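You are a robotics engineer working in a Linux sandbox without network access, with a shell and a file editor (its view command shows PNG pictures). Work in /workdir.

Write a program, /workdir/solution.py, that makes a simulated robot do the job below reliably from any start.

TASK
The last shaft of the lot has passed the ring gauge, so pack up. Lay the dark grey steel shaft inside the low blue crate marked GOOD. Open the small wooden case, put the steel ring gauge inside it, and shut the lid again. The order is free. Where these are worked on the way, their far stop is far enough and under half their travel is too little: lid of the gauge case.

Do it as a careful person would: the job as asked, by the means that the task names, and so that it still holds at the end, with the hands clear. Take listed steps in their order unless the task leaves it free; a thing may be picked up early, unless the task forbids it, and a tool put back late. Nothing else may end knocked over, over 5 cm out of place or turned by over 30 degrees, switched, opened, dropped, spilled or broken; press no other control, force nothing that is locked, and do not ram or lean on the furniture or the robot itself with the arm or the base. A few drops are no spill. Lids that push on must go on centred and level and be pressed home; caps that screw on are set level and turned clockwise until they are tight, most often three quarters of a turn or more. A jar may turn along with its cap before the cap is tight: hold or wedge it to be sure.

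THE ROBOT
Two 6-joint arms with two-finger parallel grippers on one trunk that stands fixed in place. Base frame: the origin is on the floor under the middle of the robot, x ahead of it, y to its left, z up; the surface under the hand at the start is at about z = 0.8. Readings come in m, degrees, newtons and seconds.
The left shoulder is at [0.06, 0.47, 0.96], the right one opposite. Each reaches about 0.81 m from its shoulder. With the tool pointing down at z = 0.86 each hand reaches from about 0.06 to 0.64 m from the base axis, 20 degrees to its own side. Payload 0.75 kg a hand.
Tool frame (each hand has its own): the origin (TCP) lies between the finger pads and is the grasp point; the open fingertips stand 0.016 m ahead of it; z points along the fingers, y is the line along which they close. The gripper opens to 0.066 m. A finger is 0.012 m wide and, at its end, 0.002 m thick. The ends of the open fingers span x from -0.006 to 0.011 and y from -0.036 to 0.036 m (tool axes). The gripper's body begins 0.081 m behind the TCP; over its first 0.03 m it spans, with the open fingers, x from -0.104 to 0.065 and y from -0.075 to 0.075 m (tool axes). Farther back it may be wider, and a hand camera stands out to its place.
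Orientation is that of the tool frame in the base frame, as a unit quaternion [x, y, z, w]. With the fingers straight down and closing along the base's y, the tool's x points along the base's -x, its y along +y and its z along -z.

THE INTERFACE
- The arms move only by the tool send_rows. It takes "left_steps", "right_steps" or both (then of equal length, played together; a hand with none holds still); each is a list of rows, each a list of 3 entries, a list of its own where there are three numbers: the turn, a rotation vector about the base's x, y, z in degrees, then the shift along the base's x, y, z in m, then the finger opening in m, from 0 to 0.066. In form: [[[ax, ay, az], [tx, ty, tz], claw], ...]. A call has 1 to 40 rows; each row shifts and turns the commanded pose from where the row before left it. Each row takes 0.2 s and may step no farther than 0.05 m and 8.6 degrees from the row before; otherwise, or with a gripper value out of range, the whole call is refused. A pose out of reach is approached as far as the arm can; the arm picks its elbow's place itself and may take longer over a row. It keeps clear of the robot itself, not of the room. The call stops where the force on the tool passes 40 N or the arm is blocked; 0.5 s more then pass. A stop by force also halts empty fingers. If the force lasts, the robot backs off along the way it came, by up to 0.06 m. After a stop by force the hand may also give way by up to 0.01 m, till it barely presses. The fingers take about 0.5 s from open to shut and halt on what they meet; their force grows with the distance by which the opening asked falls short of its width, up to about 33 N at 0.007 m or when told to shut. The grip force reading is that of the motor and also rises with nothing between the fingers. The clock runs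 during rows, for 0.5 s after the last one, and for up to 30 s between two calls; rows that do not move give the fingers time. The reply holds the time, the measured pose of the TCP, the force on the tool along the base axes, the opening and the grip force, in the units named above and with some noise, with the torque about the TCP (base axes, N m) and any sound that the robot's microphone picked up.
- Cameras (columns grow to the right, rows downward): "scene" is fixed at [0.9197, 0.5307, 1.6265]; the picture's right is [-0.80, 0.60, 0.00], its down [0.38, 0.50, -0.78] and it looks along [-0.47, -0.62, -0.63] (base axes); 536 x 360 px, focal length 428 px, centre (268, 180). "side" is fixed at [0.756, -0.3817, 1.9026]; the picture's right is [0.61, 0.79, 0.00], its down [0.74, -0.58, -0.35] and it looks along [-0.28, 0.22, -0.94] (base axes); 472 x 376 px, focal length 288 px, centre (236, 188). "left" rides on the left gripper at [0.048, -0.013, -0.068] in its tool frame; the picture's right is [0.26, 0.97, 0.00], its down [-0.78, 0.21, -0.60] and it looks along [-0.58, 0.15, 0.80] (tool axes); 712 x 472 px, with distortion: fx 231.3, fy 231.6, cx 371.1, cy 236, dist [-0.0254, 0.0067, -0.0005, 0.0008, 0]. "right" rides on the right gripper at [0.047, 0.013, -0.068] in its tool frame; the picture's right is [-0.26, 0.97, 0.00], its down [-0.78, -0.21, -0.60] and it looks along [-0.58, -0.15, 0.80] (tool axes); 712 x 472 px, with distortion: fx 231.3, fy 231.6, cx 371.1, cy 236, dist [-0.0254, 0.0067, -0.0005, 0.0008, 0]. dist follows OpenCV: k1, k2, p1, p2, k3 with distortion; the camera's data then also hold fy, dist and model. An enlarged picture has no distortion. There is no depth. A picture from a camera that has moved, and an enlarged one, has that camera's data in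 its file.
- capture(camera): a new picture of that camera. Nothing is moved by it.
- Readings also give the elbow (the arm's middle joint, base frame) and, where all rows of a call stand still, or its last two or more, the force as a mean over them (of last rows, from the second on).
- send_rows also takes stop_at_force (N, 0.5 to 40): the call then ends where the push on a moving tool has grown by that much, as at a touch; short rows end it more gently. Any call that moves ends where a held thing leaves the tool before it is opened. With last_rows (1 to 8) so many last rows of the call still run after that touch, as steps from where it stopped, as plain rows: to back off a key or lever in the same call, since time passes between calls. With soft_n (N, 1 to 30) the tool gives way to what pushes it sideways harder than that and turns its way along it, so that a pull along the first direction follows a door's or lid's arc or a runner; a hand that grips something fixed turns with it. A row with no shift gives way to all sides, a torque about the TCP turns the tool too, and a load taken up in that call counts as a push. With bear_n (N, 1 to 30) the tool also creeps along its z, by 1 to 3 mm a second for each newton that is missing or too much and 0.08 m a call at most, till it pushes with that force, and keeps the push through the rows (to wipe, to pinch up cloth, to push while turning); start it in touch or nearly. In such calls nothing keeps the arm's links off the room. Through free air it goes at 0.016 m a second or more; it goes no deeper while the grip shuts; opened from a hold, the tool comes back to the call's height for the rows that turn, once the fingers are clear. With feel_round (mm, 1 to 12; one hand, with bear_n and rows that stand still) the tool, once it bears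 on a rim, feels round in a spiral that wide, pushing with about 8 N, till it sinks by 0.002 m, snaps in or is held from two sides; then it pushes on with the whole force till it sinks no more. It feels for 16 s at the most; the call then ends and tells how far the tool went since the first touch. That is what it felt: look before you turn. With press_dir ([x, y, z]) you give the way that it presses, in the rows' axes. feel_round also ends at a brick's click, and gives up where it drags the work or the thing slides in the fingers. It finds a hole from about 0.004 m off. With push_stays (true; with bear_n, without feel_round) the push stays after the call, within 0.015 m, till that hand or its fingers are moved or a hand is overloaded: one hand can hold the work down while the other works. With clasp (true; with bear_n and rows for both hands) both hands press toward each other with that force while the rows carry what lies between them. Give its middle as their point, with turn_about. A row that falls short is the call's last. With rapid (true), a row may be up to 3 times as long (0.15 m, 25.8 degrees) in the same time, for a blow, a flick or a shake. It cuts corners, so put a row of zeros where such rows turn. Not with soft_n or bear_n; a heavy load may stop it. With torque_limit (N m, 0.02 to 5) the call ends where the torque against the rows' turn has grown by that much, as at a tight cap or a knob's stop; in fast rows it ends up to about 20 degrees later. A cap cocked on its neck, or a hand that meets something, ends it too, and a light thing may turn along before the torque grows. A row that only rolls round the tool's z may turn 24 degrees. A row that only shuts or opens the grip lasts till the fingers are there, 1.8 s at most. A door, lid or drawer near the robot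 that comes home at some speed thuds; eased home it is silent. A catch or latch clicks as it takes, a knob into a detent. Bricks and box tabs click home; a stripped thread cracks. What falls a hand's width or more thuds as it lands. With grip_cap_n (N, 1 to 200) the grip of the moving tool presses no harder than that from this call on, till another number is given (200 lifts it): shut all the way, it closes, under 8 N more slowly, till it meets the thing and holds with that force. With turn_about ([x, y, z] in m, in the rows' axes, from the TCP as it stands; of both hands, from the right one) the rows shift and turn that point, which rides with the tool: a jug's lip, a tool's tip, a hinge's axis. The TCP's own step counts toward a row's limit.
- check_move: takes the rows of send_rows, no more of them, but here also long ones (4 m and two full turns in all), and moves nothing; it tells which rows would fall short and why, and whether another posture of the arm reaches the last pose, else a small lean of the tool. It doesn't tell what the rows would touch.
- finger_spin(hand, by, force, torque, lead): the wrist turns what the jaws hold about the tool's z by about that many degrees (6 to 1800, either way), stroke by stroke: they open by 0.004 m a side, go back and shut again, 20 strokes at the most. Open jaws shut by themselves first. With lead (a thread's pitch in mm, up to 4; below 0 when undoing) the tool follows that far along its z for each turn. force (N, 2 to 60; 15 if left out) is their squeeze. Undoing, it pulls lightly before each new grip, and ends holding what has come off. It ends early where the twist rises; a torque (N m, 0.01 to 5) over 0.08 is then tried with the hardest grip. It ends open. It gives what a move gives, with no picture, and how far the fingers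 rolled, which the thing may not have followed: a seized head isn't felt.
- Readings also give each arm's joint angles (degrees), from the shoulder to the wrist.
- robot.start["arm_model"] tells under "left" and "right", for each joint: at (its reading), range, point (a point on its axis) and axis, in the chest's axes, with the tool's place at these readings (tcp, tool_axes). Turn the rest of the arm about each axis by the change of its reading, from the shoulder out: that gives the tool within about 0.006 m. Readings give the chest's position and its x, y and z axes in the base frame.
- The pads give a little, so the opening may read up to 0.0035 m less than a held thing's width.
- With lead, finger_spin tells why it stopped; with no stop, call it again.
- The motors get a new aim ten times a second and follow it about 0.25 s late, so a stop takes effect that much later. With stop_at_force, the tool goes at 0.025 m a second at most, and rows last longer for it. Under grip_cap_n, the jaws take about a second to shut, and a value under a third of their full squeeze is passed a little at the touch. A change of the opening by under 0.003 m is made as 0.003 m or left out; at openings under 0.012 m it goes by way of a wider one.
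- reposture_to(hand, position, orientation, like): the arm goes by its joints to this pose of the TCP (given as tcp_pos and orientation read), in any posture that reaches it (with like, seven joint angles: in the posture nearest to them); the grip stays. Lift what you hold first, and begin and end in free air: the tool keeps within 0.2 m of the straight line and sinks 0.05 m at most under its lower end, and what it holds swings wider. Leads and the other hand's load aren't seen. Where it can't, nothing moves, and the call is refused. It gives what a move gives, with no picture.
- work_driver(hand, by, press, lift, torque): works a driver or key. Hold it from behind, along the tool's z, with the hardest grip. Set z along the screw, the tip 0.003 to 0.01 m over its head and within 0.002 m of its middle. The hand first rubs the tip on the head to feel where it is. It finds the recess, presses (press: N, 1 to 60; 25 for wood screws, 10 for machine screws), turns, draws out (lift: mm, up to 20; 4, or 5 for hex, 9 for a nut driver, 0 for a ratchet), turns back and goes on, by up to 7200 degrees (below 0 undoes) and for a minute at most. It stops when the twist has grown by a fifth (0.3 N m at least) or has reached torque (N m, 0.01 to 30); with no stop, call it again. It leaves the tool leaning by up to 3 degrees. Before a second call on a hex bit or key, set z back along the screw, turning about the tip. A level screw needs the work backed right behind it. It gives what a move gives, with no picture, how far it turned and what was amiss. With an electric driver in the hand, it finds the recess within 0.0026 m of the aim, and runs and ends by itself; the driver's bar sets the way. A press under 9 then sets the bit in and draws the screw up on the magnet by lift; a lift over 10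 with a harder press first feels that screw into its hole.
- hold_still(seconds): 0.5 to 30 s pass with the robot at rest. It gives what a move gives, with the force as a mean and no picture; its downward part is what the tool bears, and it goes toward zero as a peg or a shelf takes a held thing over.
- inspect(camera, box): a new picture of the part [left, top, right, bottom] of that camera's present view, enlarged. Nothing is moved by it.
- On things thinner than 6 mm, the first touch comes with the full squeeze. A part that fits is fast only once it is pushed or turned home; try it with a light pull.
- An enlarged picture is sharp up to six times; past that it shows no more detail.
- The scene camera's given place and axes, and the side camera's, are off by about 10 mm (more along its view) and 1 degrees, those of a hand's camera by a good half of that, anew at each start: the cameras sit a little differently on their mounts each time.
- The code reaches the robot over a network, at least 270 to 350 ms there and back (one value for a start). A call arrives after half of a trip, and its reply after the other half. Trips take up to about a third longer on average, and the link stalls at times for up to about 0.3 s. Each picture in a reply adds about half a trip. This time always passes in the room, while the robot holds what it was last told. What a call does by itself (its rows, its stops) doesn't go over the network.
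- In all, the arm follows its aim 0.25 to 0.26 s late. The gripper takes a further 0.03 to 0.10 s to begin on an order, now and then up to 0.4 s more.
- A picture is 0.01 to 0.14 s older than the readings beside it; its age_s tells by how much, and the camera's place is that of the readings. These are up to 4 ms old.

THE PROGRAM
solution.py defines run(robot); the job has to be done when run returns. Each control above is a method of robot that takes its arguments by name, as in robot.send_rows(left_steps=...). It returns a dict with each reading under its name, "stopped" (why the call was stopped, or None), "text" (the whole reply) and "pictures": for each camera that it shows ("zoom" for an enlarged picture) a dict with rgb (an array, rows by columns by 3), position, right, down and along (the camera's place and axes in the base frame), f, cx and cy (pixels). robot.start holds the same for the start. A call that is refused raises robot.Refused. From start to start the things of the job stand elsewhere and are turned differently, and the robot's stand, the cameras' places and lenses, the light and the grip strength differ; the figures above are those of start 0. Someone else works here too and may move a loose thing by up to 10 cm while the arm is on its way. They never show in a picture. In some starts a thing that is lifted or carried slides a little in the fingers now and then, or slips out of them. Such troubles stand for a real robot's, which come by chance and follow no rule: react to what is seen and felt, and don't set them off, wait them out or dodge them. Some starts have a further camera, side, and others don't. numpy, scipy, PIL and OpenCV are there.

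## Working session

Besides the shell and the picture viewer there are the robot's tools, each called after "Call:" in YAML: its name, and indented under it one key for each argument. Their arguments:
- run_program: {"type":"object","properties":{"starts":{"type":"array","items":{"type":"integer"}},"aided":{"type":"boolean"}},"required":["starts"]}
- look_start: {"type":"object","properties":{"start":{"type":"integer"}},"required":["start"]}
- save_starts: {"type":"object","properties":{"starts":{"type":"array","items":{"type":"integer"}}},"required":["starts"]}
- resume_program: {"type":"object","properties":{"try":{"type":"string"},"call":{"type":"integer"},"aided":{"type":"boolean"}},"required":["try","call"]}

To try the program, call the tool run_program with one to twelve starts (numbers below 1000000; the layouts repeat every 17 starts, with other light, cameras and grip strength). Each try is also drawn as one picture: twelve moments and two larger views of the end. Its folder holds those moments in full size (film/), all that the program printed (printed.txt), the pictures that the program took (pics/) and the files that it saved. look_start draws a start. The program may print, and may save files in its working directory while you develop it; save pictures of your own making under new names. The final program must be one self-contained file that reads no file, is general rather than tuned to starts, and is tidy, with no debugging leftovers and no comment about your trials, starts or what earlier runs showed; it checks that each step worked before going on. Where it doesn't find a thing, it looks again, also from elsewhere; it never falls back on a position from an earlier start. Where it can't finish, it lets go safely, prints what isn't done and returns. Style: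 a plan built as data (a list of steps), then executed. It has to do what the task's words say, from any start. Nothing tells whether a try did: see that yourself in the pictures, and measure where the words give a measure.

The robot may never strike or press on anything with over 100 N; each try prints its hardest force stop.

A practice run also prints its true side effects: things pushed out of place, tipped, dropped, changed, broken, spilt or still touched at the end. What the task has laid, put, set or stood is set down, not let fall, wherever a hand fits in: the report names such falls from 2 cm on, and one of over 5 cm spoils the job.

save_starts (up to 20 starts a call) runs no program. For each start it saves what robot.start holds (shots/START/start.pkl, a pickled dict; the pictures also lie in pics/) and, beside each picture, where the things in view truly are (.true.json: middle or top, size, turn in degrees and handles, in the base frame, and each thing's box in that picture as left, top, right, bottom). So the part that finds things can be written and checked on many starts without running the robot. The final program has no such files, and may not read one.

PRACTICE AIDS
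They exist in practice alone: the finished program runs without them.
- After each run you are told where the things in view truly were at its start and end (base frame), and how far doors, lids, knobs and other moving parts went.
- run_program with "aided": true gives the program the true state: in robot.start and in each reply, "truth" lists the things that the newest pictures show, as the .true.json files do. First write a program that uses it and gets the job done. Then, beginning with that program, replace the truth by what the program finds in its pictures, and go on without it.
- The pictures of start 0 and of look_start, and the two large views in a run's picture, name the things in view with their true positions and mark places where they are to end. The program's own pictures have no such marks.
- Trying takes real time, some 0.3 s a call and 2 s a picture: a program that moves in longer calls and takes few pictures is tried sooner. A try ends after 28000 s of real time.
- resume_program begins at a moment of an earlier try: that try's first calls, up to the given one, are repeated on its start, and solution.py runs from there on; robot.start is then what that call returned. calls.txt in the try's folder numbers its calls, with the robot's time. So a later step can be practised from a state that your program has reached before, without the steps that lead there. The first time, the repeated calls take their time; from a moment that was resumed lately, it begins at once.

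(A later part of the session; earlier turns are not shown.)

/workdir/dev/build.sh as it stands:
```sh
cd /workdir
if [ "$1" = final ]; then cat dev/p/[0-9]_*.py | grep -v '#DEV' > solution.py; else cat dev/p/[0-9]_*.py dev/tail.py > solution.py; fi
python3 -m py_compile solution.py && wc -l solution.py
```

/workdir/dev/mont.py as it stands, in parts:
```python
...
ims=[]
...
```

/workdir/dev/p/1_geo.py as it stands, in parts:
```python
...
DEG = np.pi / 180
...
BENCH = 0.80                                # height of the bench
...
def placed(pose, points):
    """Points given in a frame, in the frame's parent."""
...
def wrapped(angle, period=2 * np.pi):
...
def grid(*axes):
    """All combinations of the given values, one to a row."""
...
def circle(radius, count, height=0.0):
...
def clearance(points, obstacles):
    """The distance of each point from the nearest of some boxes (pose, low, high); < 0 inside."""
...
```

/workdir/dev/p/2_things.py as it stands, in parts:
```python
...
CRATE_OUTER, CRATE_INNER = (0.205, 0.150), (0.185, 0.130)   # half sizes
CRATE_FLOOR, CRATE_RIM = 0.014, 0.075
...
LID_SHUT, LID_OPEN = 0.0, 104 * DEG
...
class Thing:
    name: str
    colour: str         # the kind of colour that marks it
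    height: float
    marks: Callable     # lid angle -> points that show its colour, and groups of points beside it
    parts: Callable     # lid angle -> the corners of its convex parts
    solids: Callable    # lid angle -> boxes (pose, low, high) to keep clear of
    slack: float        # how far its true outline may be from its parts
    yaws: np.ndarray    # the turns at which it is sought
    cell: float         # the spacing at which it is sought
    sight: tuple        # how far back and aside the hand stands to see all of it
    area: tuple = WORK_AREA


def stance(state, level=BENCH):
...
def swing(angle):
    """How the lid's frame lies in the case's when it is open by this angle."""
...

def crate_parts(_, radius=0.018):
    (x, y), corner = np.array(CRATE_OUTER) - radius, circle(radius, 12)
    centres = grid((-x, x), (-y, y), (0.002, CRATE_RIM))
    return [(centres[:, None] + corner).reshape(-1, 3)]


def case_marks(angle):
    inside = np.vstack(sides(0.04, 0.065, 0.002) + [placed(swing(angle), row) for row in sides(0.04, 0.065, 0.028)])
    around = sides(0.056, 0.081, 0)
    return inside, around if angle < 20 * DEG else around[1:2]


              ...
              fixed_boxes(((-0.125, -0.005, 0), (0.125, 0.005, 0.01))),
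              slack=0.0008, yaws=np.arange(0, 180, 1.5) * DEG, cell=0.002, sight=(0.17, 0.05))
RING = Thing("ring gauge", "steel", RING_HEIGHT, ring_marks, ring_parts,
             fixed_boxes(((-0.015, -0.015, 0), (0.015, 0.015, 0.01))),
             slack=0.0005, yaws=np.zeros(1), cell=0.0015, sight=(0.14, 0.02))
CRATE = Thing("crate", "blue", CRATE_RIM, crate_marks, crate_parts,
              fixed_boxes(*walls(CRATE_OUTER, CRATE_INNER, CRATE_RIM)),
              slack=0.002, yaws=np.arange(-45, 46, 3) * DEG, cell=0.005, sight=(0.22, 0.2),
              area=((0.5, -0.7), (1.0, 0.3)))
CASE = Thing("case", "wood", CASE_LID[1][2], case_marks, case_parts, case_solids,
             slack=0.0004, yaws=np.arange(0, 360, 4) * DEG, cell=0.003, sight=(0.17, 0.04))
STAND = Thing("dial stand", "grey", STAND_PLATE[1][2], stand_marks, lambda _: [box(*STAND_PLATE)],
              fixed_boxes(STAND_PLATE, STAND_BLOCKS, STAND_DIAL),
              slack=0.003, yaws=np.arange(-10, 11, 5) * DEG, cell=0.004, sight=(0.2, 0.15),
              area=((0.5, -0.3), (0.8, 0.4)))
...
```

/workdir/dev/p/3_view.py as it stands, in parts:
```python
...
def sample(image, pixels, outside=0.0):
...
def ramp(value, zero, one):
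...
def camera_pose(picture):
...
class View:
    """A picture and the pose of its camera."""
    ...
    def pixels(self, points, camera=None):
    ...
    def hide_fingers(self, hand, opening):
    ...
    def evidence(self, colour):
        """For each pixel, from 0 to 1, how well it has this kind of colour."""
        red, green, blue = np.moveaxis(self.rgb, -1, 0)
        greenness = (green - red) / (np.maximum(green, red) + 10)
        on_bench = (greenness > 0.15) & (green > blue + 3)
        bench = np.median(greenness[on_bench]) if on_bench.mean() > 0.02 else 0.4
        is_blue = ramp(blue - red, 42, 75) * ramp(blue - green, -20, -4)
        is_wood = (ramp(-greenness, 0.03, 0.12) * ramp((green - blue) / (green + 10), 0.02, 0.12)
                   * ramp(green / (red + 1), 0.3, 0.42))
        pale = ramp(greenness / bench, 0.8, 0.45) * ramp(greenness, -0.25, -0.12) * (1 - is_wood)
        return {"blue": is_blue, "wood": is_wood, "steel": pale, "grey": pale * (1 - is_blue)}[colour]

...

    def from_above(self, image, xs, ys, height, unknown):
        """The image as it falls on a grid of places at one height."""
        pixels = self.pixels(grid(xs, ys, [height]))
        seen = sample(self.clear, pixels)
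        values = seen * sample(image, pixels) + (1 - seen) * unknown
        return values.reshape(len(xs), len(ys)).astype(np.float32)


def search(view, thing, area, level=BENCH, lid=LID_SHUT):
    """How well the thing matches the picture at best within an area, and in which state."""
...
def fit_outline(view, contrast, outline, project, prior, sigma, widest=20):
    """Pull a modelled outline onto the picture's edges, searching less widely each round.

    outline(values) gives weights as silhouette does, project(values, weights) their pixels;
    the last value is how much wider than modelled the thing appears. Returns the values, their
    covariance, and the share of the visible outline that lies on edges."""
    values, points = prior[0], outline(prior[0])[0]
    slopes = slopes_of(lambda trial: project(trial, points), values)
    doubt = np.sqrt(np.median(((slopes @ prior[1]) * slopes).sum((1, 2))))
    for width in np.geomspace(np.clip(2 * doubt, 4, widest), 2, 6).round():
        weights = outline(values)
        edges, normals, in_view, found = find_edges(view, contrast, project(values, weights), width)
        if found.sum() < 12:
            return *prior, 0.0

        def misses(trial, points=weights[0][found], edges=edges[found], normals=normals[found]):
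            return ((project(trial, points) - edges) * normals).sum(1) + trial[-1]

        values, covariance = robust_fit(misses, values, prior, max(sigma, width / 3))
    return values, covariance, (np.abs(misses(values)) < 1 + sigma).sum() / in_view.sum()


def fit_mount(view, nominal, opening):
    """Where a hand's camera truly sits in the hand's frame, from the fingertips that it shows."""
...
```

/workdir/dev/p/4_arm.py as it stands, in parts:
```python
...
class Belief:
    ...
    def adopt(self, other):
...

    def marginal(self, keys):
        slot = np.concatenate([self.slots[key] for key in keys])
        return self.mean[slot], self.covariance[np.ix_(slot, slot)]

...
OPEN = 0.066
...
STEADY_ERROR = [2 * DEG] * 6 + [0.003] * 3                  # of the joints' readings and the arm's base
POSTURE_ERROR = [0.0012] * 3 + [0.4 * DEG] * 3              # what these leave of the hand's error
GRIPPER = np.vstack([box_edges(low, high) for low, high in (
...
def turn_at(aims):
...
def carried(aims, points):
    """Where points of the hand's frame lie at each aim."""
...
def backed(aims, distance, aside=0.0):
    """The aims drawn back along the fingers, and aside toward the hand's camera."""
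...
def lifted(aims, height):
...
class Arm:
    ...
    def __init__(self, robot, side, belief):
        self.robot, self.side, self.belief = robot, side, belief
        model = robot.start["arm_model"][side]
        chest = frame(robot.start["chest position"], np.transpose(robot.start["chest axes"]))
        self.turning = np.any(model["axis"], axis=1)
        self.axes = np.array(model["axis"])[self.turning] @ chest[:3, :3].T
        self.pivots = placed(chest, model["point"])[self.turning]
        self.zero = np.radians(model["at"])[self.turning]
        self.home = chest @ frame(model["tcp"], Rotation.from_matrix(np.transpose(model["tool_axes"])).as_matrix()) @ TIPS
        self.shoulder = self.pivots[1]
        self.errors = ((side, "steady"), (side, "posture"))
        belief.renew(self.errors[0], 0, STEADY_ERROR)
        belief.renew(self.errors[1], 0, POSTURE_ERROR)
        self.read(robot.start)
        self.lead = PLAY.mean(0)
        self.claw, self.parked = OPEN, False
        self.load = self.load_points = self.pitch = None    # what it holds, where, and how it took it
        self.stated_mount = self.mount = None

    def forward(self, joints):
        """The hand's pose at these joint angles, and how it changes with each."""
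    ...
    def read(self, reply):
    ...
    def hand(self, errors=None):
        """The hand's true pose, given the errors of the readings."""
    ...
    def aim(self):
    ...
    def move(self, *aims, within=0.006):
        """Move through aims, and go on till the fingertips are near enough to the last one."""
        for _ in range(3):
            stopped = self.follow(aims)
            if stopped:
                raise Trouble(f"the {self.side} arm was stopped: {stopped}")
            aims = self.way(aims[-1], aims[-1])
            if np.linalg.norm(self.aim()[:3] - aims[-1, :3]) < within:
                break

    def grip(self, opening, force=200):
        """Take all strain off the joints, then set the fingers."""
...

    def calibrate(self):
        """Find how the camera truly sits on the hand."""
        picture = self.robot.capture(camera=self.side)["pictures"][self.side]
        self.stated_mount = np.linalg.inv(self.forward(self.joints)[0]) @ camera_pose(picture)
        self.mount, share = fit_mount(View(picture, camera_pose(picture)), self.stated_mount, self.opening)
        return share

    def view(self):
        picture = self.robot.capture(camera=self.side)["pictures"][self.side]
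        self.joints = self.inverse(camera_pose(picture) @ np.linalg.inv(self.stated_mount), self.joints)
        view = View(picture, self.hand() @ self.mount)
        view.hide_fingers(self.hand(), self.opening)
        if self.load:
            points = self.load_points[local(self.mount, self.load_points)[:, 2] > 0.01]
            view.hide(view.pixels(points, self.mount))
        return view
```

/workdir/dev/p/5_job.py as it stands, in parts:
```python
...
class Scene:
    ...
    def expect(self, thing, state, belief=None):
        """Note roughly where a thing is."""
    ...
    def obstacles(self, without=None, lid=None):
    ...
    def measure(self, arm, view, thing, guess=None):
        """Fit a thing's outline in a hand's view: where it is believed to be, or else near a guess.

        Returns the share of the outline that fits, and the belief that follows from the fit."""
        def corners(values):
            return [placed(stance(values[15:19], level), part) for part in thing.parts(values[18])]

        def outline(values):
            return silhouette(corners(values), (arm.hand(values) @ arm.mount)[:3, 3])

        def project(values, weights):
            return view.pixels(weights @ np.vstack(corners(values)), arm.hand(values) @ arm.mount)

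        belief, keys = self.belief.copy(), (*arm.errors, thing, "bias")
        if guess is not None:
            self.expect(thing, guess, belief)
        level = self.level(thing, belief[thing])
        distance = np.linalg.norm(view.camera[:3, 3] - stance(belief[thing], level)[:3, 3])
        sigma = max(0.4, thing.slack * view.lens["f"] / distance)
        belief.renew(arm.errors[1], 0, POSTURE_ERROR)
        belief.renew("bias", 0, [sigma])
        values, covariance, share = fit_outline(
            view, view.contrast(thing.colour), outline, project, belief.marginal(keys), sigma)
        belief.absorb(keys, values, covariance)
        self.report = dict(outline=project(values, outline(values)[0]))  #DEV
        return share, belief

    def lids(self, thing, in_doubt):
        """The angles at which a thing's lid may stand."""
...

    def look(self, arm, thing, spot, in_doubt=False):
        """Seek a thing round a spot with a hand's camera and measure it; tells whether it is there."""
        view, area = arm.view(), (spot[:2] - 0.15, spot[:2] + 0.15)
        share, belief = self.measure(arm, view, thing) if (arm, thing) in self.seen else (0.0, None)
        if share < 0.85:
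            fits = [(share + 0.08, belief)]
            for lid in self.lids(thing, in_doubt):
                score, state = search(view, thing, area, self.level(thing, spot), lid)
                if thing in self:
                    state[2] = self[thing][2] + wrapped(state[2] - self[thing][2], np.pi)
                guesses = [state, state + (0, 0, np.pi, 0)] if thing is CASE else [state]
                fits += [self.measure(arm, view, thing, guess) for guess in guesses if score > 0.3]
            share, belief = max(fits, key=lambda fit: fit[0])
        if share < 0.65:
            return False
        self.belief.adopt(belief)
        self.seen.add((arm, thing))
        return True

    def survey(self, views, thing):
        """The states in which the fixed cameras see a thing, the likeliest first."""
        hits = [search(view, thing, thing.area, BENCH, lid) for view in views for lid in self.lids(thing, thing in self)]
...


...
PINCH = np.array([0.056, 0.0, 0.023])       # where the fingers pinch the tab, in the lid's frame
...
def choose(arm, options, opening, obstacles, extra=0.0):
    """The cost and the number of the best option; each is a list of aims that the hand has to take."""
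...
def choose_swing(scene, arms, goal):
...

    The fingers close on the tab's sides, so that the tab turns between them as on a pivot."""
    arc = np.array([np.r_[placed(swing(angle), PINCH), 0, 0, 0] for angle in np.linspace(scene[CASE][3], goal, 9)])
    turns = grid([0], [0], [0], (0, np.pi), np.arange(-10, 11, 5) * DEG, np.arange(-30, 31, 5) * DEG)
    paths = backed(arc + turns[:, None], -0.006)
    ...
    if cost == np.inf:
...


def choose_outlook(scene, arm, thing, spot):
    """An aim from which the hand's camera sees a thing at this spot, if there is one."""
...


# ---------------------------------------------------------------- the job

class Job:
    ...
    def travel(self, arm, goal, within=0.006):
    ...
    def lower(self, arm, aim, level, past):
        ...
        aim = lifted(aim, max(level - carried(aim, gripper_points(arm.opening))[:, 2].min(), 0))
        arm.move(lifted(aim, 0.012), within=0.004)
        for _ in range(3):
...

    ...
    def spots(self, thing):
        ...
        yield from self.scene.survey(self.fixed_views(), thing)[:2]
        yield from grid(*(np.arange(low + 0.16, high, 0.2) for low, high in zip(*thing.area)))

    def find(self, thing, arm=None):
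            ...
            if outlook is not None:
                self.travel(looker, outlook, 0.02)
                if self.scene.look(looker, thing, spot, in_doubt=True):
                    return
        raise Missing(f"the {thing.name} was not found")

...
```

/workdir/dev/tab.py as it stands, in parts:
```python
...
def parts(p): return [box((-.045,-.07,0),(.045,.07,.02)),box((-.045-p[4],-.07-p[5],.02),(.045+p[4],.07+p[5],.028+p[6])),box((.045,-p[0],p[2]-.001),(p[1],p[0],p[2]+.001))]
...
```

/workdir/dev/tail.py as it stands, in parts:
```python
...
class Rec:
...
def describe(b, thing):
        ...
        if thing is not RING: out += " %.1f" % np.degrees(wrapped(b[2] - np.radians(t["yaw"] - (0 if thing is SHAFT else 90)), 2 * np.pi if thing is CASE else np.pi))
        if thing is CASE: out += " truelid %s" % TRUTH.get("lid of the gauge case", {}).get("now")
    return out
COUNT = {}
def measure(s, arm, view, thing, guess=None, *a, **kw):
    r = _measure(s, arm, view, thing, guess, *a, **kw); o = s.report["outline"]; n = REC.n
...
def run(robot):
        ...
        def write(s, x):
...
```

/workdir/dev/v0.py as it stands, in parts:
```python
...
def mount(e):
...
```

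View /workdir/dev/a.png

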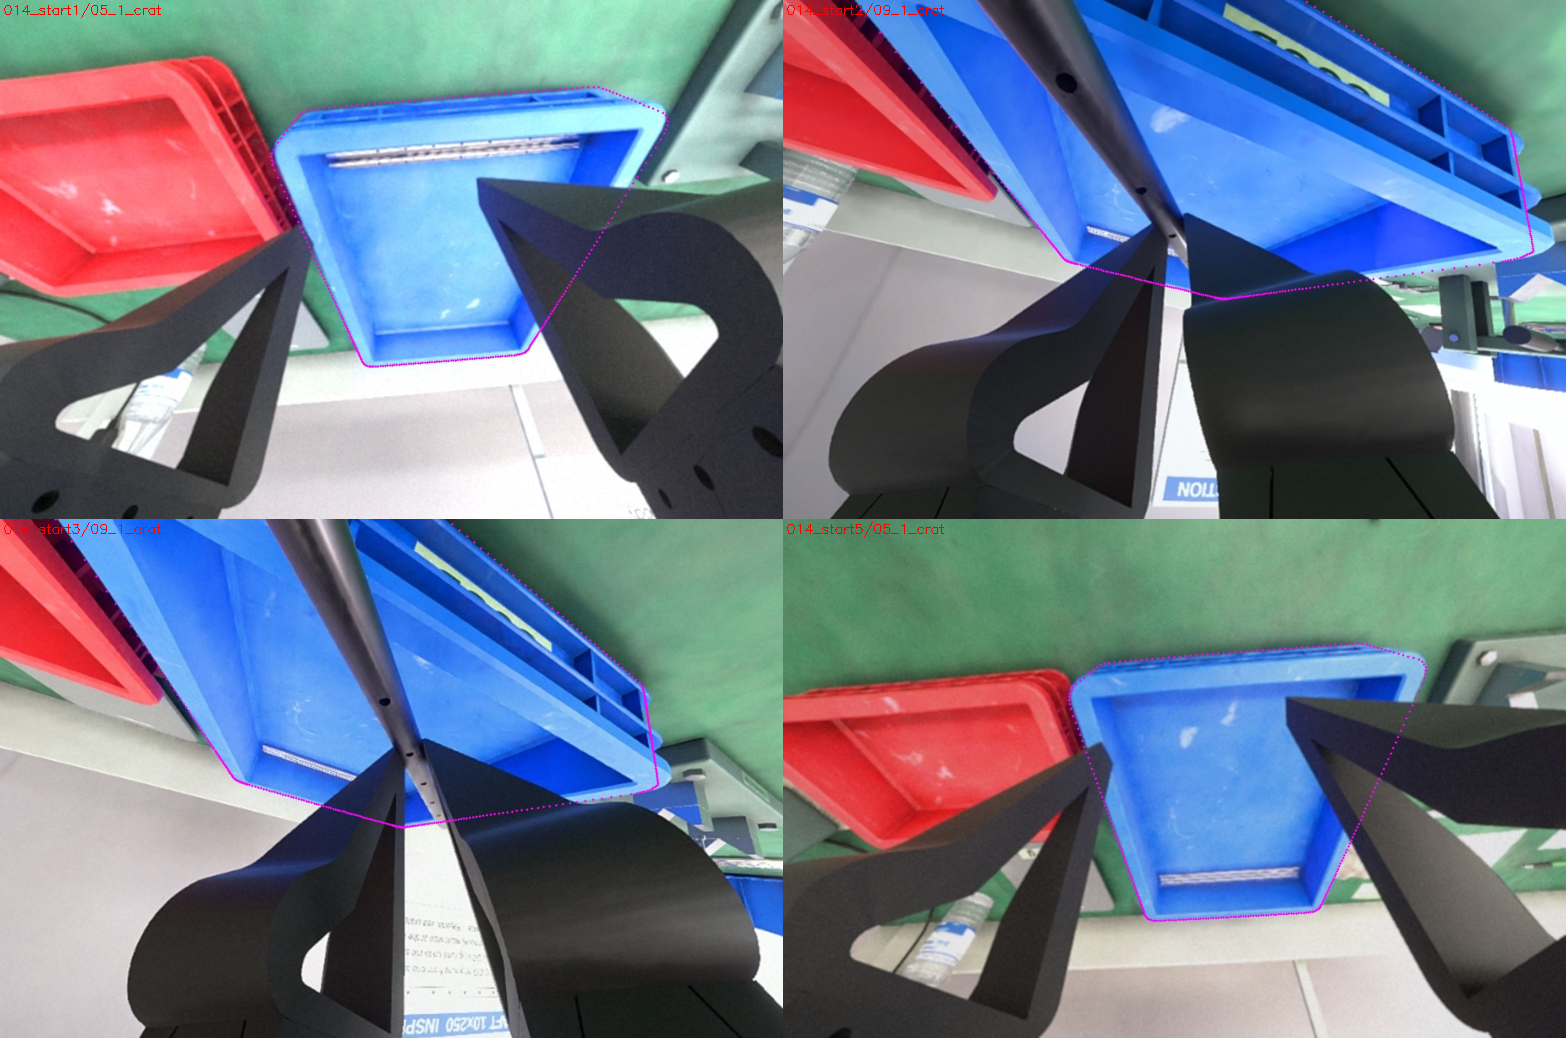

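```bash
cd /workdir; cat > /tmp/try.py <<'E'
import subprocess,sys,re
src=open('/workdir/dev/p/2_things.py').read()
a=src.index("def crate_parts"); b=src.index("def case_marks")
def setm(r,inset,foot):
    new='''def crate_parts(_, radius=%g):
    """Its foot, its rib and its lip, and the walls between them."""
    def slab(inset, low, high):
        x, y = np.array(CRATE_OUTER) - radius - inset
        return (grid((-x, x), (-y, y), (low, high))[:, None] + circle(radius, 12)).reshape(-1, 3)

    return [slab(%g, 0.0, 0.008), slab(0, 0.032, 0.038), slab(0, 0.064, CRATE_RIM), slab(%g, 0.0, CRATE_RIM)]


'''%(r,foot,inset)
    open('/workdir/dev/p/2_things.py','w').write(src[:a]+new+src[b:])
    subprocess.run('bash /workdir/dev/build.sh',shell=True,capture_output=True)
setm(*map(float,sys.argv[1:]))
E
sed -i 's/^            if e\[0\]==.cal.: arm.calibrate(); continue/&\n            if "-q" in args and rec.n>9: break/' dev/relook.py
export OMP_NUM_THREADS=1 OPENBLAS_NUM_THREADS=1; for m in "0.012 0.008 0" "0.012 0.008 0.003"; do python3 /tmp/try.py $m; echo $m; python3 dev/relook.py -v -q runs/014_start[235] | grep -E "^M#(5|6|7|9)_1" | cut -d' ' -f1,3,5,11-; done; o=/tmp/rl; python3 - <<'E'
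import cv2,numpy as np
a=cv2.imread('/tmp/rl/014_start2/ov/09_1_crat.jpg')[0:560,900:1424]; b=cv2.imread('/tmp/rl/014_start3/ov/09_1_crat.jpg')[100:660,850:1374]; c=cv2.imread('/tmp/rl/014_start3/ov/05_1_crat.jpg')[100:660,480:1280]
cv2.imwrite('/workdir/dev/a.png',np.hstack([a,b,c]))
E
```

```text
0.012 0.008 0
M#5_1 crate 0.93 yaw -0.7 off [ 5.9 -2. ] -0.7 dz -5.6
M#6_1 shaft 0.91 14.6 off [10.4 6.3] -0.4 dz -0.2
M#7_1 shaft 1.00 yaw 15.1 off [13.2 9. ] 0.1 dz 4.2
M#9_1 crate 0.64 0.0 off [7.7 0.3] 0.0 dz -0.7
M#5_1 crate 0.94 1.2 off [7.6 4.8] 1.2 dz -3.2
M#6_1 shaft 1.00 40.4 off [3.4 3.8] 1.4 dz 0.5
M#7_1 shaft 1.00 39.5 off [4.5 1.2] 0.5 dz 0.2
M#9_1 crate 0.70 0.1 off [9. 1.5] 0.1 dz -1.3
M#5_1 crate 0.96 yaw 1.7 off [-3.3 9. ] 1.7 dz -2.6
M#6_1 shaft 0.97 34.2 off [ 1.9 11.2] 2.2 dz 3.8
M#7_1 shaft 1.00 34.1 off [ 2.2 11.1] 2.1 dz -0.9
M#9_1 crate 0.96 1.1 off [2.8 9.8] 1.1 dz -0.7
0.012 0.008 0.003
M#5_1 crate 0.97 -0.9 off [ 2.7 -1.7] -0.9 dz -3.9
M#6_1 shaft 0.91 yaw 14.4 off [9.1 6. ] -0.6 dz -0.2
M#7_1 shaft 1.00 14.7 off [11.6 8.1] -0.3 dz 3.3
M#9_1 crate 0.70 -0.3 off [2.5 1.1] -0.3 dz -2.8
M#5_1 crate 0.97 yaw 1.2 off [4.6 5. ] 1.2 dz -2.2
M#6_1 shaft 1.00 40.4 off [2.2 3.3] 1.4 dz 0.3
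M#7_1 shaft 1.00 39.4 off [3. 0.4] 0.4 dz 0.0
M#9_1 crate 0.74 0.1 off [5.3 1.9] 0.1 dz -2.1
M#5_1 crate 0.97 1.6 off [-6.8 9.3] 1.6 dz -1.2
M#6_1 shaft 0.97 34.1 off [ 0.1 10.3] 2.1 dz 3.5
M#7_1 shaft 1.00 33.8 off [0.5 9.9] 1.8 dz -1.1
M#9_1 crate 0.91 0.9 off [-0.8 9.3] 0.9 dz -0.9
```

View /workdir/dev/a.png

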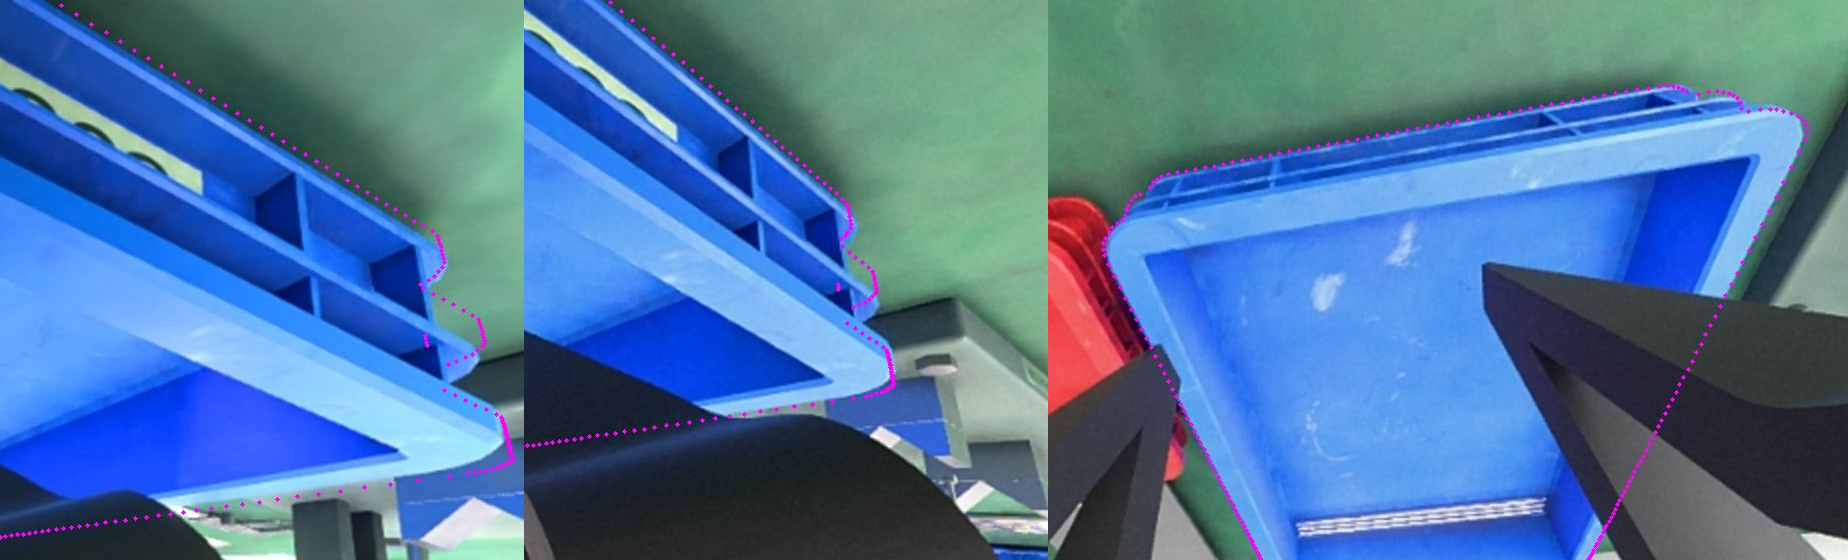

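```bash
cd /workdir; python3 - <<'E'
def sub(p,*pairs):
    p='/workdir/dev/p/'+p; s=open(p).read()
    for a,b in pairs:
        if isinstance(a,tuple): i=s.index(a[0]); j=s.index(a[1],i); s=s[:i]+b+s[j:]
        else: assert a in s,a; s=s.replace(a,b)
    open(p,'w').write(s)
open('/workdir/dev/ed.py','w').write('''def sub(p,*pairs):
    p='/workdir/dev/p/'+p; s=open(p).read()
    for a,b in pairs:
        if isinstance(a,tuple): i=s.index(a[0]); j=s.index(a[1],i); s=s[:i]+b+s[j:]
        else: assert a in s,a; s=s.replace(a,b)
    open(p,'w').write(s)
''')
sub('2_things.py',(("def crate_parts","def case_marks"),'''def crate_parts(_, radius=0.015):
    x, y = np.array(CRATE_OUTER) - radius
    foot = grid((-x, x), (-y, y), [0.002])[:, None] + circle(radius - 0.003, 12)
    rim = grid((-x, x), (-y, y), [CRATE_RIM])[:, None] + circle(radius, 12)
    return [np.reshape([foot, rim], (-1, 3))]


'''),("slack=0.002, yaws","slack=0.003, yaws"),
("sight: tuple        # how far back and aside the hand stands to see all of it","sight: float        # how far back the hand stands to see all of it"),
("sight=(0.17, 0.05)","sight=0.17"),("sight=(0.14, 0.02)","sight=0.13"),("sight=(0.22, 0.2)","sight=0.22"),("sight=(0.17, 0.04)","sight=0.16"),("sight=(0.2, 0.15)","sight=0.2"))
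sub('3_view.py',("np.geomspace(np.clip(2 * doubt, 4, widest), 2, 6).round()","np.geomspace(np.clip(2 * doubt, 4, widest), max(2, 1.5 * sigma), 6).round()"))
sub('4_arm.py',('''    def marginal(''','''    def loosen(self, key, sigmas):
        self.covariance[self.slots[key], self.slots[key]] += np.square(sigmas)

    def marginal('''),
('''POSTURE_ERROR = [''','''DRIFT = np.array([0.08 * DEG] * 6 + [0.0003] * 3)           # how these may change from look to look
POSTURE_ERROR = ['''),
("if np.linalg.norm(self.aim()[:3] - aims[-1, :3]) < within:","if np.linalg.norm((self.aim()[:3] - aims[-1, :3]) / within) < 1:"),
(("    def calibrate(self):","    def view(self):"),'''    def calibrate(self):
        """Find how the camera truly sits on the hand; returns how well the fingers fit."""
        picture = self.robot.capture(camera=self.side)["pictures"][self.side]
        self.stated_mount = np.linalg.inv(self.forward(self.joints)[0]) @ camera_pose(picture)
        self.mount, share = fit_mount(View(picture, self.stated_mount), self.stated_mount, self.opening)
        self.field = View(picture, self.mount)
        self.field.hide_fingers(np.eye(4), OPEN)
        return share

    def unseen(self, aims, points):
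        """For each aim, the share of some points that are out of the picture or behind the fingers."""
        in_hand = (points - aims[:, None, :3]) @ turn_at(aims)
        clear = cv2.erode(np.pad(self.field.clear[1:-1, 1:-1], 1), np.ones((41, 41), np.uint8))
        return 1 - sample(clear, self.field.pixels(in_hand)).mean(1)

'''),
("self.stated_mount = self.mount = None","self.stated_mount = self.mount = self.field = None"))
sub('5_job.py',
('''        if guess is not None:
            self.expect(thing, guess, belief)
''','''        belief.loosen(arm.errors[0], DRIFT)
        if guess is not None:
            self.expect(thing, guess, belief)
            if (arm, thing) in self.seen:   # either the thing has moved or the arm's estimate is off
                belief.loosen(arm.errors[0], 6 * DRIFT)
'''),
("distance = np.linalg.norm(view.camera[:3, 3] - stance(belief[thing], level)[:3, 3])","distance = np.linalg.norm(np.vstack(corners(belief.marginal(keys[:3])[0])) - view.camera[:3, 3], axis=1).min()"),
(("def choose_outlook","# ---------------------------------------------------------------- the job"),'''def choose_outlook(scene, arm, thing, state):
    """An aim from which the hand's camera sees a thing in this state, if there is one."""
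    azimuth = np.arctan2(*(state[:2] - arm.shoulder[:2])[::-1])
    turns = grid(state[:1], state[1:2], [BENCH], azimuth + np.radians([0, -30, 30, -60, 60]), [0], np.arange(0, 60, 4) * DEG)
    steps = grid(thing.sight + np.array([0, 0.04]), (-0.02, 0.01, 0.04, 0.07, 0.14, 0.2))
    aims = np.vstack([backed(turns, *step) for step in steps])
    eyes, level = carried(aims, [arm.mount[:3, 3]]), scene.level(thing, state)
    target = np.r_[state[:2], level + thing.height]
    sight_lines = target + np.linspace(0.15, 1, 20)[:, None] * (eyes - target)
    extra = (8 * ramp(clearance(sight_lines, scene.obstacles(without=thing)).min(1), 0.02, 0)
             + 8 * arm.unseen(aims, placed(stance(state, level), np.vstack(thing.parts(state[3]))))
             + 20 * np.linalg.norm(eyes[:, 0] - target, axis=1))
    cost, k = choose(arm, aims[:, None], OPEN, scene.obstacles(without=arm.load), extra)
    return aims[k] if cost < np.inf else None


'''),
("yield from grid(*(np.arange(low + 0.16, high, 0.2) for low, high in zip(*thing.area)))","yield from grid(*(np.arange(low + 0.16, high, 0.2) for low, high in zip(*thing.area)), [0], [LID_SHUT])"),
('''                self.travel(looker, outlook, 0.02)
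''','''                self.travel(looker, outlook, 0.02)
                if not looker.load and looker.claw < OPEN:
                    looker.grip(OPEN)
'''),
("arm.move(lifted(aim, 0.012), within=0.004)","arm.move(lifted(aim, 0.014), within=(0.004, 0.004, 0.012))"),
(('''    The fingers close on the tab's''','''    turns = grid([0], [0], [0], (0, np.pi)'''),'''    The fingers close on the tab's sides, so that the tab turns between them as on a pivot. Where
    the lid stands steep they bear down on it a little, lest the light case be dragged along."""
    angles = np.linspace(scene[CASE][3], goal, 9)
    arc = np.array([np.r_[placed(swing(angle), PINCH), 0, 0, 0] for angle in angles])
    arc[1:, 2] -= 0.004 * ramp(angles[1:], 45 * DEG, 75 * DEG)
'''))
E
bash dev/build.sh; export OMP_NUM_THREADS=1 OPENBLAS_NUM_THREADS=1; python3 dev/relook.py runs/014_start[1235] | cut -c1-80 | paste - - | column -t -s$'\t'
```

```text
1271 solution.pybash: column: command not found
```

```bash
cd /workdir; export OMP_NUM_THREADS=1 OPENBLAS_NUM_THREADS=1; python3 dev/relook.py runs/014_start[12] | cut -c1-80 | paste -d'|' - - - | head -18
```

```text
== 014_start1|#5 r crate ok f1 off [1.6 9.1] 1.4|#6 r shaft NO f.60 
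#7 r shaft ok f.68 off [-25.4 40.6] 1.2|#8 r shaft ok s1 off [-4.8 5.1] 1.9|#9 r shaft ok f1 off [-10.9 12.5] 2.9
#10 r shaft ok s1 off [-8. 7.3] 2.1|#11 r shaft ok s1 off [-7.8 7.1] 2.0|#12 r shaft ok f1 off [-10.2 5. ] 2.1
#13 r shaft ok s1 off [-9.7 5. ] 1.8|#14 r shaft ok f1 off [-11.1 4.6] 2.0|#15 r shaft ok s1 off [-10.8 4.2] 1.8
#16 r shaft ok f1 off [-11.5 4.5] 1.8|#17 r shaft ok s1 off [-11.4 4.2] 1.8|#18 r shaft ok f1 off [-12.4 3.9] 2.0
#19 r shaft ok s1 off [-12.2 3.6] 1.9|#20 r shaft ok s1 off [-12.1 3.8] 1.9|#21 r shaft ok f1 off [-13.1 3.3] 2.0
#22 r shaft ok s1 off [-12.9 3.2] 1.9|#23 r shaft ok s1 off [-12.7 3.5] 1.9|#24 r shaft ok f1 off [-13.3 2.7] 2.0
#25 l case ok f1 f.87 f.74 f.22 lid 0.0 off [-1. -1.8] -3.2 truelid -0.0|#26 l case ok s1 lid 0.0 off [-0.6 0.8] -2.1 truelid -0.0|#27 l case ok s1 lid 0.0 off [-0.6 0.3] -2.1 truelid -0.0
#28 l case ok s.99 lid 90.4 off [-0.4 2. ] -0.6 truelid 89.7|#29 l case ok s.98 lid 90.1 off [-0.8 1.7] -0.4 truelid 89.7|#30 l case ok s.97 lid 89.9 off [-1. 1.6] -0.3 truelid 89.7
#31 l case ok s.99 lid 97.0 off [-2.7 1.5] -0.2 truelid 97.5|#32 l ring  ok f1 off [1.7 1.6]|#33 l dial  ok f.78 
#34 l ring  ok s1 off [1. 1.9]|#35 l ring  ok s.98 off [0.7 1.8]|#36 l case ok s.99 lid 97.0 off [-2.6 1.9] -0.1 truelid 97.5
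#37 l ring  ok s1 off [-0.4 2.4]|#38 l case ok s1 lid 96.8 off [-2.8 1.4] 0.1 truelid 97.6|#39 l case ok s1 lid 96.7 off [-3. 1.3] 0.2 truelid 97.6
#40 l case ok s1 lid 96.7 off [-2.9 1.2] 0.3 truelid 97.6|#41 l case ok s1 lid -0.0 off [-1.3 0.5] -0.4 truelid -0.0|== 014_start2
#5 r crate ok f1 off [ 1.7 -1.2] -0.9|#6 r shaft ok f.91 off [9.3 6.8] -0.6|#7 r shaft ok s1 off [8.9 6.1] -0.3
#8 r shaft ok s1 off [9.2 6.1] -0.3|#9 r crate ok s.85 off [-1.2 -0.4] -0.1|#10 r shaft ok s.97 off [7.3 6. ] -0.5
#11 l case ok f.88 f1 f.43 f.62 lid -0.0 off [-0.4 3.5] -1.0 truelid -0.0|#12 l case ok s1 lid -0.0 off [2.7 3. ] -0.1 truelid -0.0|#13 l case ok s1 lid -0.0 off [3.1 2.4] 0.0 truelid -0.0
#14 l case ok s.92 lid 96.4 off [3.9 2.1] 0.2 truelid 96.7|#15 r ring  ok f1 off [-1.3 1.5]|#16 r case ok f.38 f.42 f.72 f.84 lid -0.0 off [-12.2 4.6] -179.6 truelid 96.7
#17 r ring  ok s.92 off [-3.3 3.6]|#18 r ring  ok s1 off [-4. 3.2]|#19 r case ok s.92 lid -0.0 off [-12.9 -5. ] 179.9 truelid 96.7
```

```bash
cd /workdir; export OMP_NUM_THREADS=1 OPENBLAS_NUM_THREADS=1; python3 dev/relook.py -v -t case runs/014_start2 | sed -n '/14_1/,$p' | cut -c1-110; o=/tmp/rl/014_start2/ov; python3 dev/mont.py dev/a.png 2 0.5 $o/16_1* $o/16_4* $o/19_1* /tmp/rl/014_start1/ov/33_1*
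```

```text
M#14_1 l case stay 0.92 at [317.9 41.1] yaw 352.2 lid 96.4 off [3.9 2.1] 0.2 truelid 96.7 dz -0.3
search case 0.88 [315. 45.] 0 96
M#16_1 r case free 0.38 at [309. 42.2] yaw 360.9 lid 90.8 off [-5. 3.2] 8.9 truelid 96.7 dz -1.9
M#16_2 r case free 0.42 at [311. 40.4] yaw 532.6 lid 111.9 off [-3. 1.4] -179.4 truelid 96.7 dz -0.7
search case 0.43 [291. 45.] 184 0
M#16_3 r case free 0.72 at [304.2 41.5] yaw 352.5 lid -0.0 off [-9.8 2.5] 0.5 truelid 96.7 dz 1.2
M#16_4 r case free 0.84 at [301.8 43.6] yaw 532.4 lid -0.0 off [-12.2 4.6] -179.6 truelid 96.7 dz -5.1
M#19_1 r case stay 0.92 at [301.1 34. ] yaw 531.9 lid -0.0 off [-12.9 -5. ] 179.9 truelid 96.7 dz 8.1
M#21_1 l case stay 0.65 at [301.5 39.3] yaw 531.4 lid -0.0 off [-12.5 0.3] 179.4 truelid 96.7 dz -2.5
search case 0.76 [305. 47.] 176 -0
M#21_2 l case free 0.65 at [312. 50.7] yaw 532.1 lid -0.0 off [-2. 11.7] -179.9 truelid 96.7 dz -4.3
M#21_3 l case free 0.83 at [323.8 29.3] yaw 712.9 lid -0.0 off [ 9.8 -9.7] 0.9 truelid 96.7 dz 14.3
search case 0.82 [326. 35.] 348 104
M#21_4 l case free 0.46 at [322.4 41.2] yaw 532.1 lid 90.2 off [8.4 2.2] -179.9 truelid 96.7 dz -0.4
M#21_5 l case free 0.83 at [318.3 41.8] yaw 712.3 lid 96.2 off [4.3 2.8] 0.3 truelid 96.7 dz -0.7
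M#22_1 l case stay 0.58 at [325.7 30.4] yaw 712.5 lid -0.0 off [11.7 -8.6] 0.5 truelid 96.7 dz 0.8
search case 0.83 [326. 36.] 172 -0
M#22_2 l case free 0.53 at [325.5 34.7] yaw 711.8 lid -0.0 off [11.5 -4.3] -0.2 truelid 96.7 dz -6.7
M#22_3 l case free 0.68 at [319. 40.] yaw 892.4 lid -0.0 off [5. 1.] -179.6 truelid 96.7 dz -5.9
M#23_1 l case stay 0.76 at [318.6 41. ] yaw 892.4 lid -0.0 off [4.6 2. ] -179.6 truelid 96.7 dz 0.1
search case 0.65 [318. 37.] 176 -0
M#23_2 l case free 0.76 at [318.4 41.2] yaw 892.4 lid -0.0 off [4.4 2.2] -179.6 truelid 96.7 dz 0.1
M#23_3 l case free 0.76 at [318.2 41.2] yaw 1072.4 lid 0.0 off [4.2 2.2] 0.4 truelid 96.7 dz -0.0
M#24_1 l case stay 1.00 at [318. 41.3] yaw 352.8 lid 0.0 off [5. 0.3] -0.2 truelid -0.0 dz -3.4
```

View /workdir/dev/a.png

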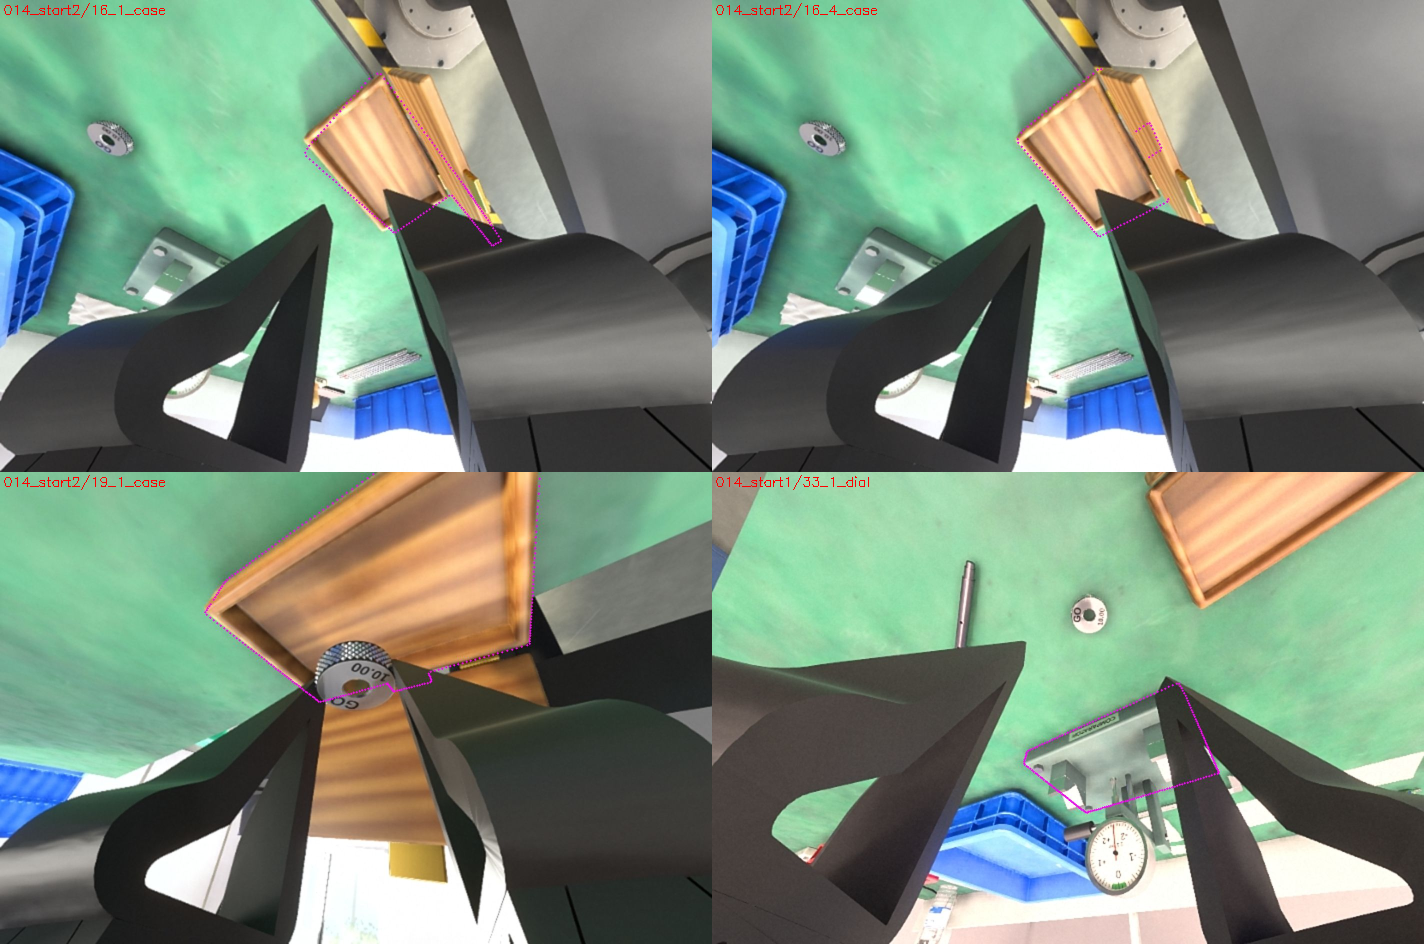

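```bash
cd /workdir; python3 - <<'E'
exec(open('/workdir/dev/ed.py').read())
sub('3_view.py',('''    def from_above(''','''    def explained(self, colour, patches):
        """How much of a colour in and around some convex patches of the picture lies in them."""
        outside = np.ones(self.clear.shape, np.uint8)
        for patch in patches:
            cv2.fillPoly(outside, [cv2.convexHull(patch.round().astype(np.int32))], 0)
        away, weight = cv2.distanceTransform(outside, cv2.DIST_L2, 3), self.evidence(colour) * self.clear
        return weight[away < 4].sum() / (weight[away < 80].sum() + 1)

    def from_above('''))
sub('5_job.py',('''        self.report = dict(''','''        if thing is CASE:
            camera = arm.hand(values) @ arm.mount
            share *= view.explained(thing.colour, [view.pixels(part, camera) for part in corners(values)])
        self.report = dict('''),
(("    def look(self, arm","    def survey("),'''    def guesses(self, view, thing, spot, in_doubt):
        """The states from which to fit a thing that is sought round a spot."""
        if thing in self:
            yield self[thing]
        for lid in self.lids(thing, in_doubt):
            score, state = search(view, thing, (spot[:2] - 0.15, spot[:2] + 0.15), self.level(thing, spot), lid)
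            if thing in self:
                state[2] = self[thing][2] + wrapped(state[2] - self[thing][2], np.pi)
            if score > 0.3:
                yield from [state, state + (0, 0, np.pi, 0)] if thing is CASE else [state]

    def look(self, arm, thing, spot, in_doubt=False):
        """Seek a thing round a spot with a hand's camera and measure it; tells whether it is there."""
        view = arm.view()
        share, belief = self.measure(arm, view, thing) if (arm, thing) in self.seen else (0.0, None)
        if share < 0.85:
            fits = [self.measure(arm, view, thing, guess) for guess in self.guesses(view, thing, spot, in_doubt)]
            share, belief = max([(share + 0.05, belief)] + fits, key=lambda fit: fit[0])
        if share < 0.65:
            return False
        self.belief.adopt(belief)
        self.seen.add((arm, thing))
        return True

'''))
E
bash dev/build.sh; export OMP_NUM_THREADS=1 OPENBLAS_NUM_THREADS=1; python3 dev/relook.py -t case runs/014_start[235] | cut -c1-90 | sed 's/ case ok//; s/truelid/T/'| paste -d'|' - - 
```

```text
1287 solution.py
== 014_start2|#11 l f.78 f.78 f.89 f.38 f.56 lid -0.0 off [-0.4 3.5] -1.0 T -0.0
#12 l s1 lid -0.0 off [2.7 3. ] -0.1 T -0.0|#13 l s1 lid -0.0 off [3.1 2.4] 0.0 T -0.0
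#14 l s.92 lid 96.4 off [3.9 2.1] 0.2 T 96.7|#16 r f.88 f.85 f.25 f.47 f.60 lid 96.7 off [-3.9 1.2] -0.3 T 96.7
#19 r s.80 f.80 f.18 f.05 lid 97.5 off [-1.4 -1.9] 0.2 T 96.7|#21 l s.84 f.84 f.84 f.33 f.58 f.56 lid 97.0 off [ 0. -1.3] -0.5 T 96.7
#22 l s.87 lid 96.9 off [-0.6 -0.8] -0.5 T 96.7|#23 l s.89 lid 96.8 off [-0.9 -0.6] -0.6 T 96.7
#24 l s.92 lid 0.0 off [-2.1 -2.1] -0.9 T -0.0|== 014_start3
#11 l f.78 f.78 f1 f.61 f.40 lid 0.0 off [ 2.9 -2.4] -0.1 T -0.0|#12 l s1 lid -0.0 off [ 2.6 -1.1] 0.1 T -0.0
#13 l s1 lid 0.0 off [ 3.1 -1.6] 0.3 T -0.0|#14 l s.99 lid 107.1 off [ 2.6 -0.8] -0.2 T 105.0
#20 l s.76 f.71 f.18 f.00 lid 107.4 off [ 0.8 -2.8] -0.4 T 105.0|#22 l s.99 lid 107.3 off [ 1.3 -2.6] -0.5 T 105.0
#23 l s.98 lid 106.6 off [ 1. -2.1] -0.7 T 105.0|#24 l s.99 lid 106.3 off [ 0.7 -1.7] -0.6 T 105.0
#25 l s.98 lid 0.0 off [ 1.8 -1.3] -0.6 T -0.0|== 014_start5
#11 l f.98 f.98 f.82 f.31 f.59 lid 0.0 off [-1. 5.3] 2.5 T -0.0|#12 l s.97 lid -0.0 off [2.2 5.6] 0.9 T -0.0
#13 l s.96 lid -0.0 off [3.1 4.7] 0.8 T -0.0|#14 l s1 lid 107.7 off [4. 6.3] 0.9 T 105.0
#19 l s.95 lid 105.6 off [-1.9 9.8] 0.3 T 105.0|#21 l s1 lid 106.5 off [-2.5 10.9] 0.3 T 105.0
#22 l s.88 lid 106.5 off [-2.3 10.7] 0.4 T 105.0|#23 l s.83 f.86 f.10 f.17 lid 106.5 off [-2. 10.4] 0.4 T 105.0
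#24 l s.97 lid 0.0 off [-2.7 10.5] 0.3 T -0.0|
```

```bash
cd /workdir; python3 - <<'E'
exec(open('/workdir/dev/ed.py').read())
sub('3_view.py',("* ramp(green / (red + 1), 0.3, 0.42))","* ramp(green / (red + 1), 0.3, 0.42) * ramp(blue / (green + 1), 0.15, 0.3))"))
E
bash dev/build.sh; export OMP_NUM_THREADS=1 OPENBLAS_NUM_THREADS=1; python3 dev/relook.py -t case runs/014_start2 | cut -c1-90 | sed 's/ case ok//; s/truelid/T/'| paste -d'|' - - 
```

```text
1287 solution.py
== 014_start2|#11 l f.80 f.80 f.91 f.39 f.58 lid -0.0 off [-0.4 3.5] -1.0 T -0.0
#12 l s1 lid -0.0 off [2.7 3. ] -0.1 T -0.0|#13 l s1 lid -0.0 off [3.1 2.4] 0.0 T -0.0
#14 l s.92 lid 96.4 off [3.9 2.1] 0.2 T 96.7|#16 r f.89 f.85 f.25 f.47 f.61 lid 96.7 off [-3.9 1.2] -0.3 T 96.7
#19 r s.80 f.80 f.18 f.05 lid 97.5 off [-1.4 -1.9] 0.2 T 96.7|#21 l s.84 f.84 f.84 f.33 f.58 f.56 lid 97.0 off [ 0. -1.3] -0.5 T 96.7
#22 l s.90 lid 96.9 off [-0.6 -0.8] -0.5 T 96.7|#23 l s.92 lid 96.8 off [-0.9 -0.6] -0.6 T 96.7
#24 l s.93 lid 0.0 off [-2.1 -2.1] -0.9 T -0.0|
```

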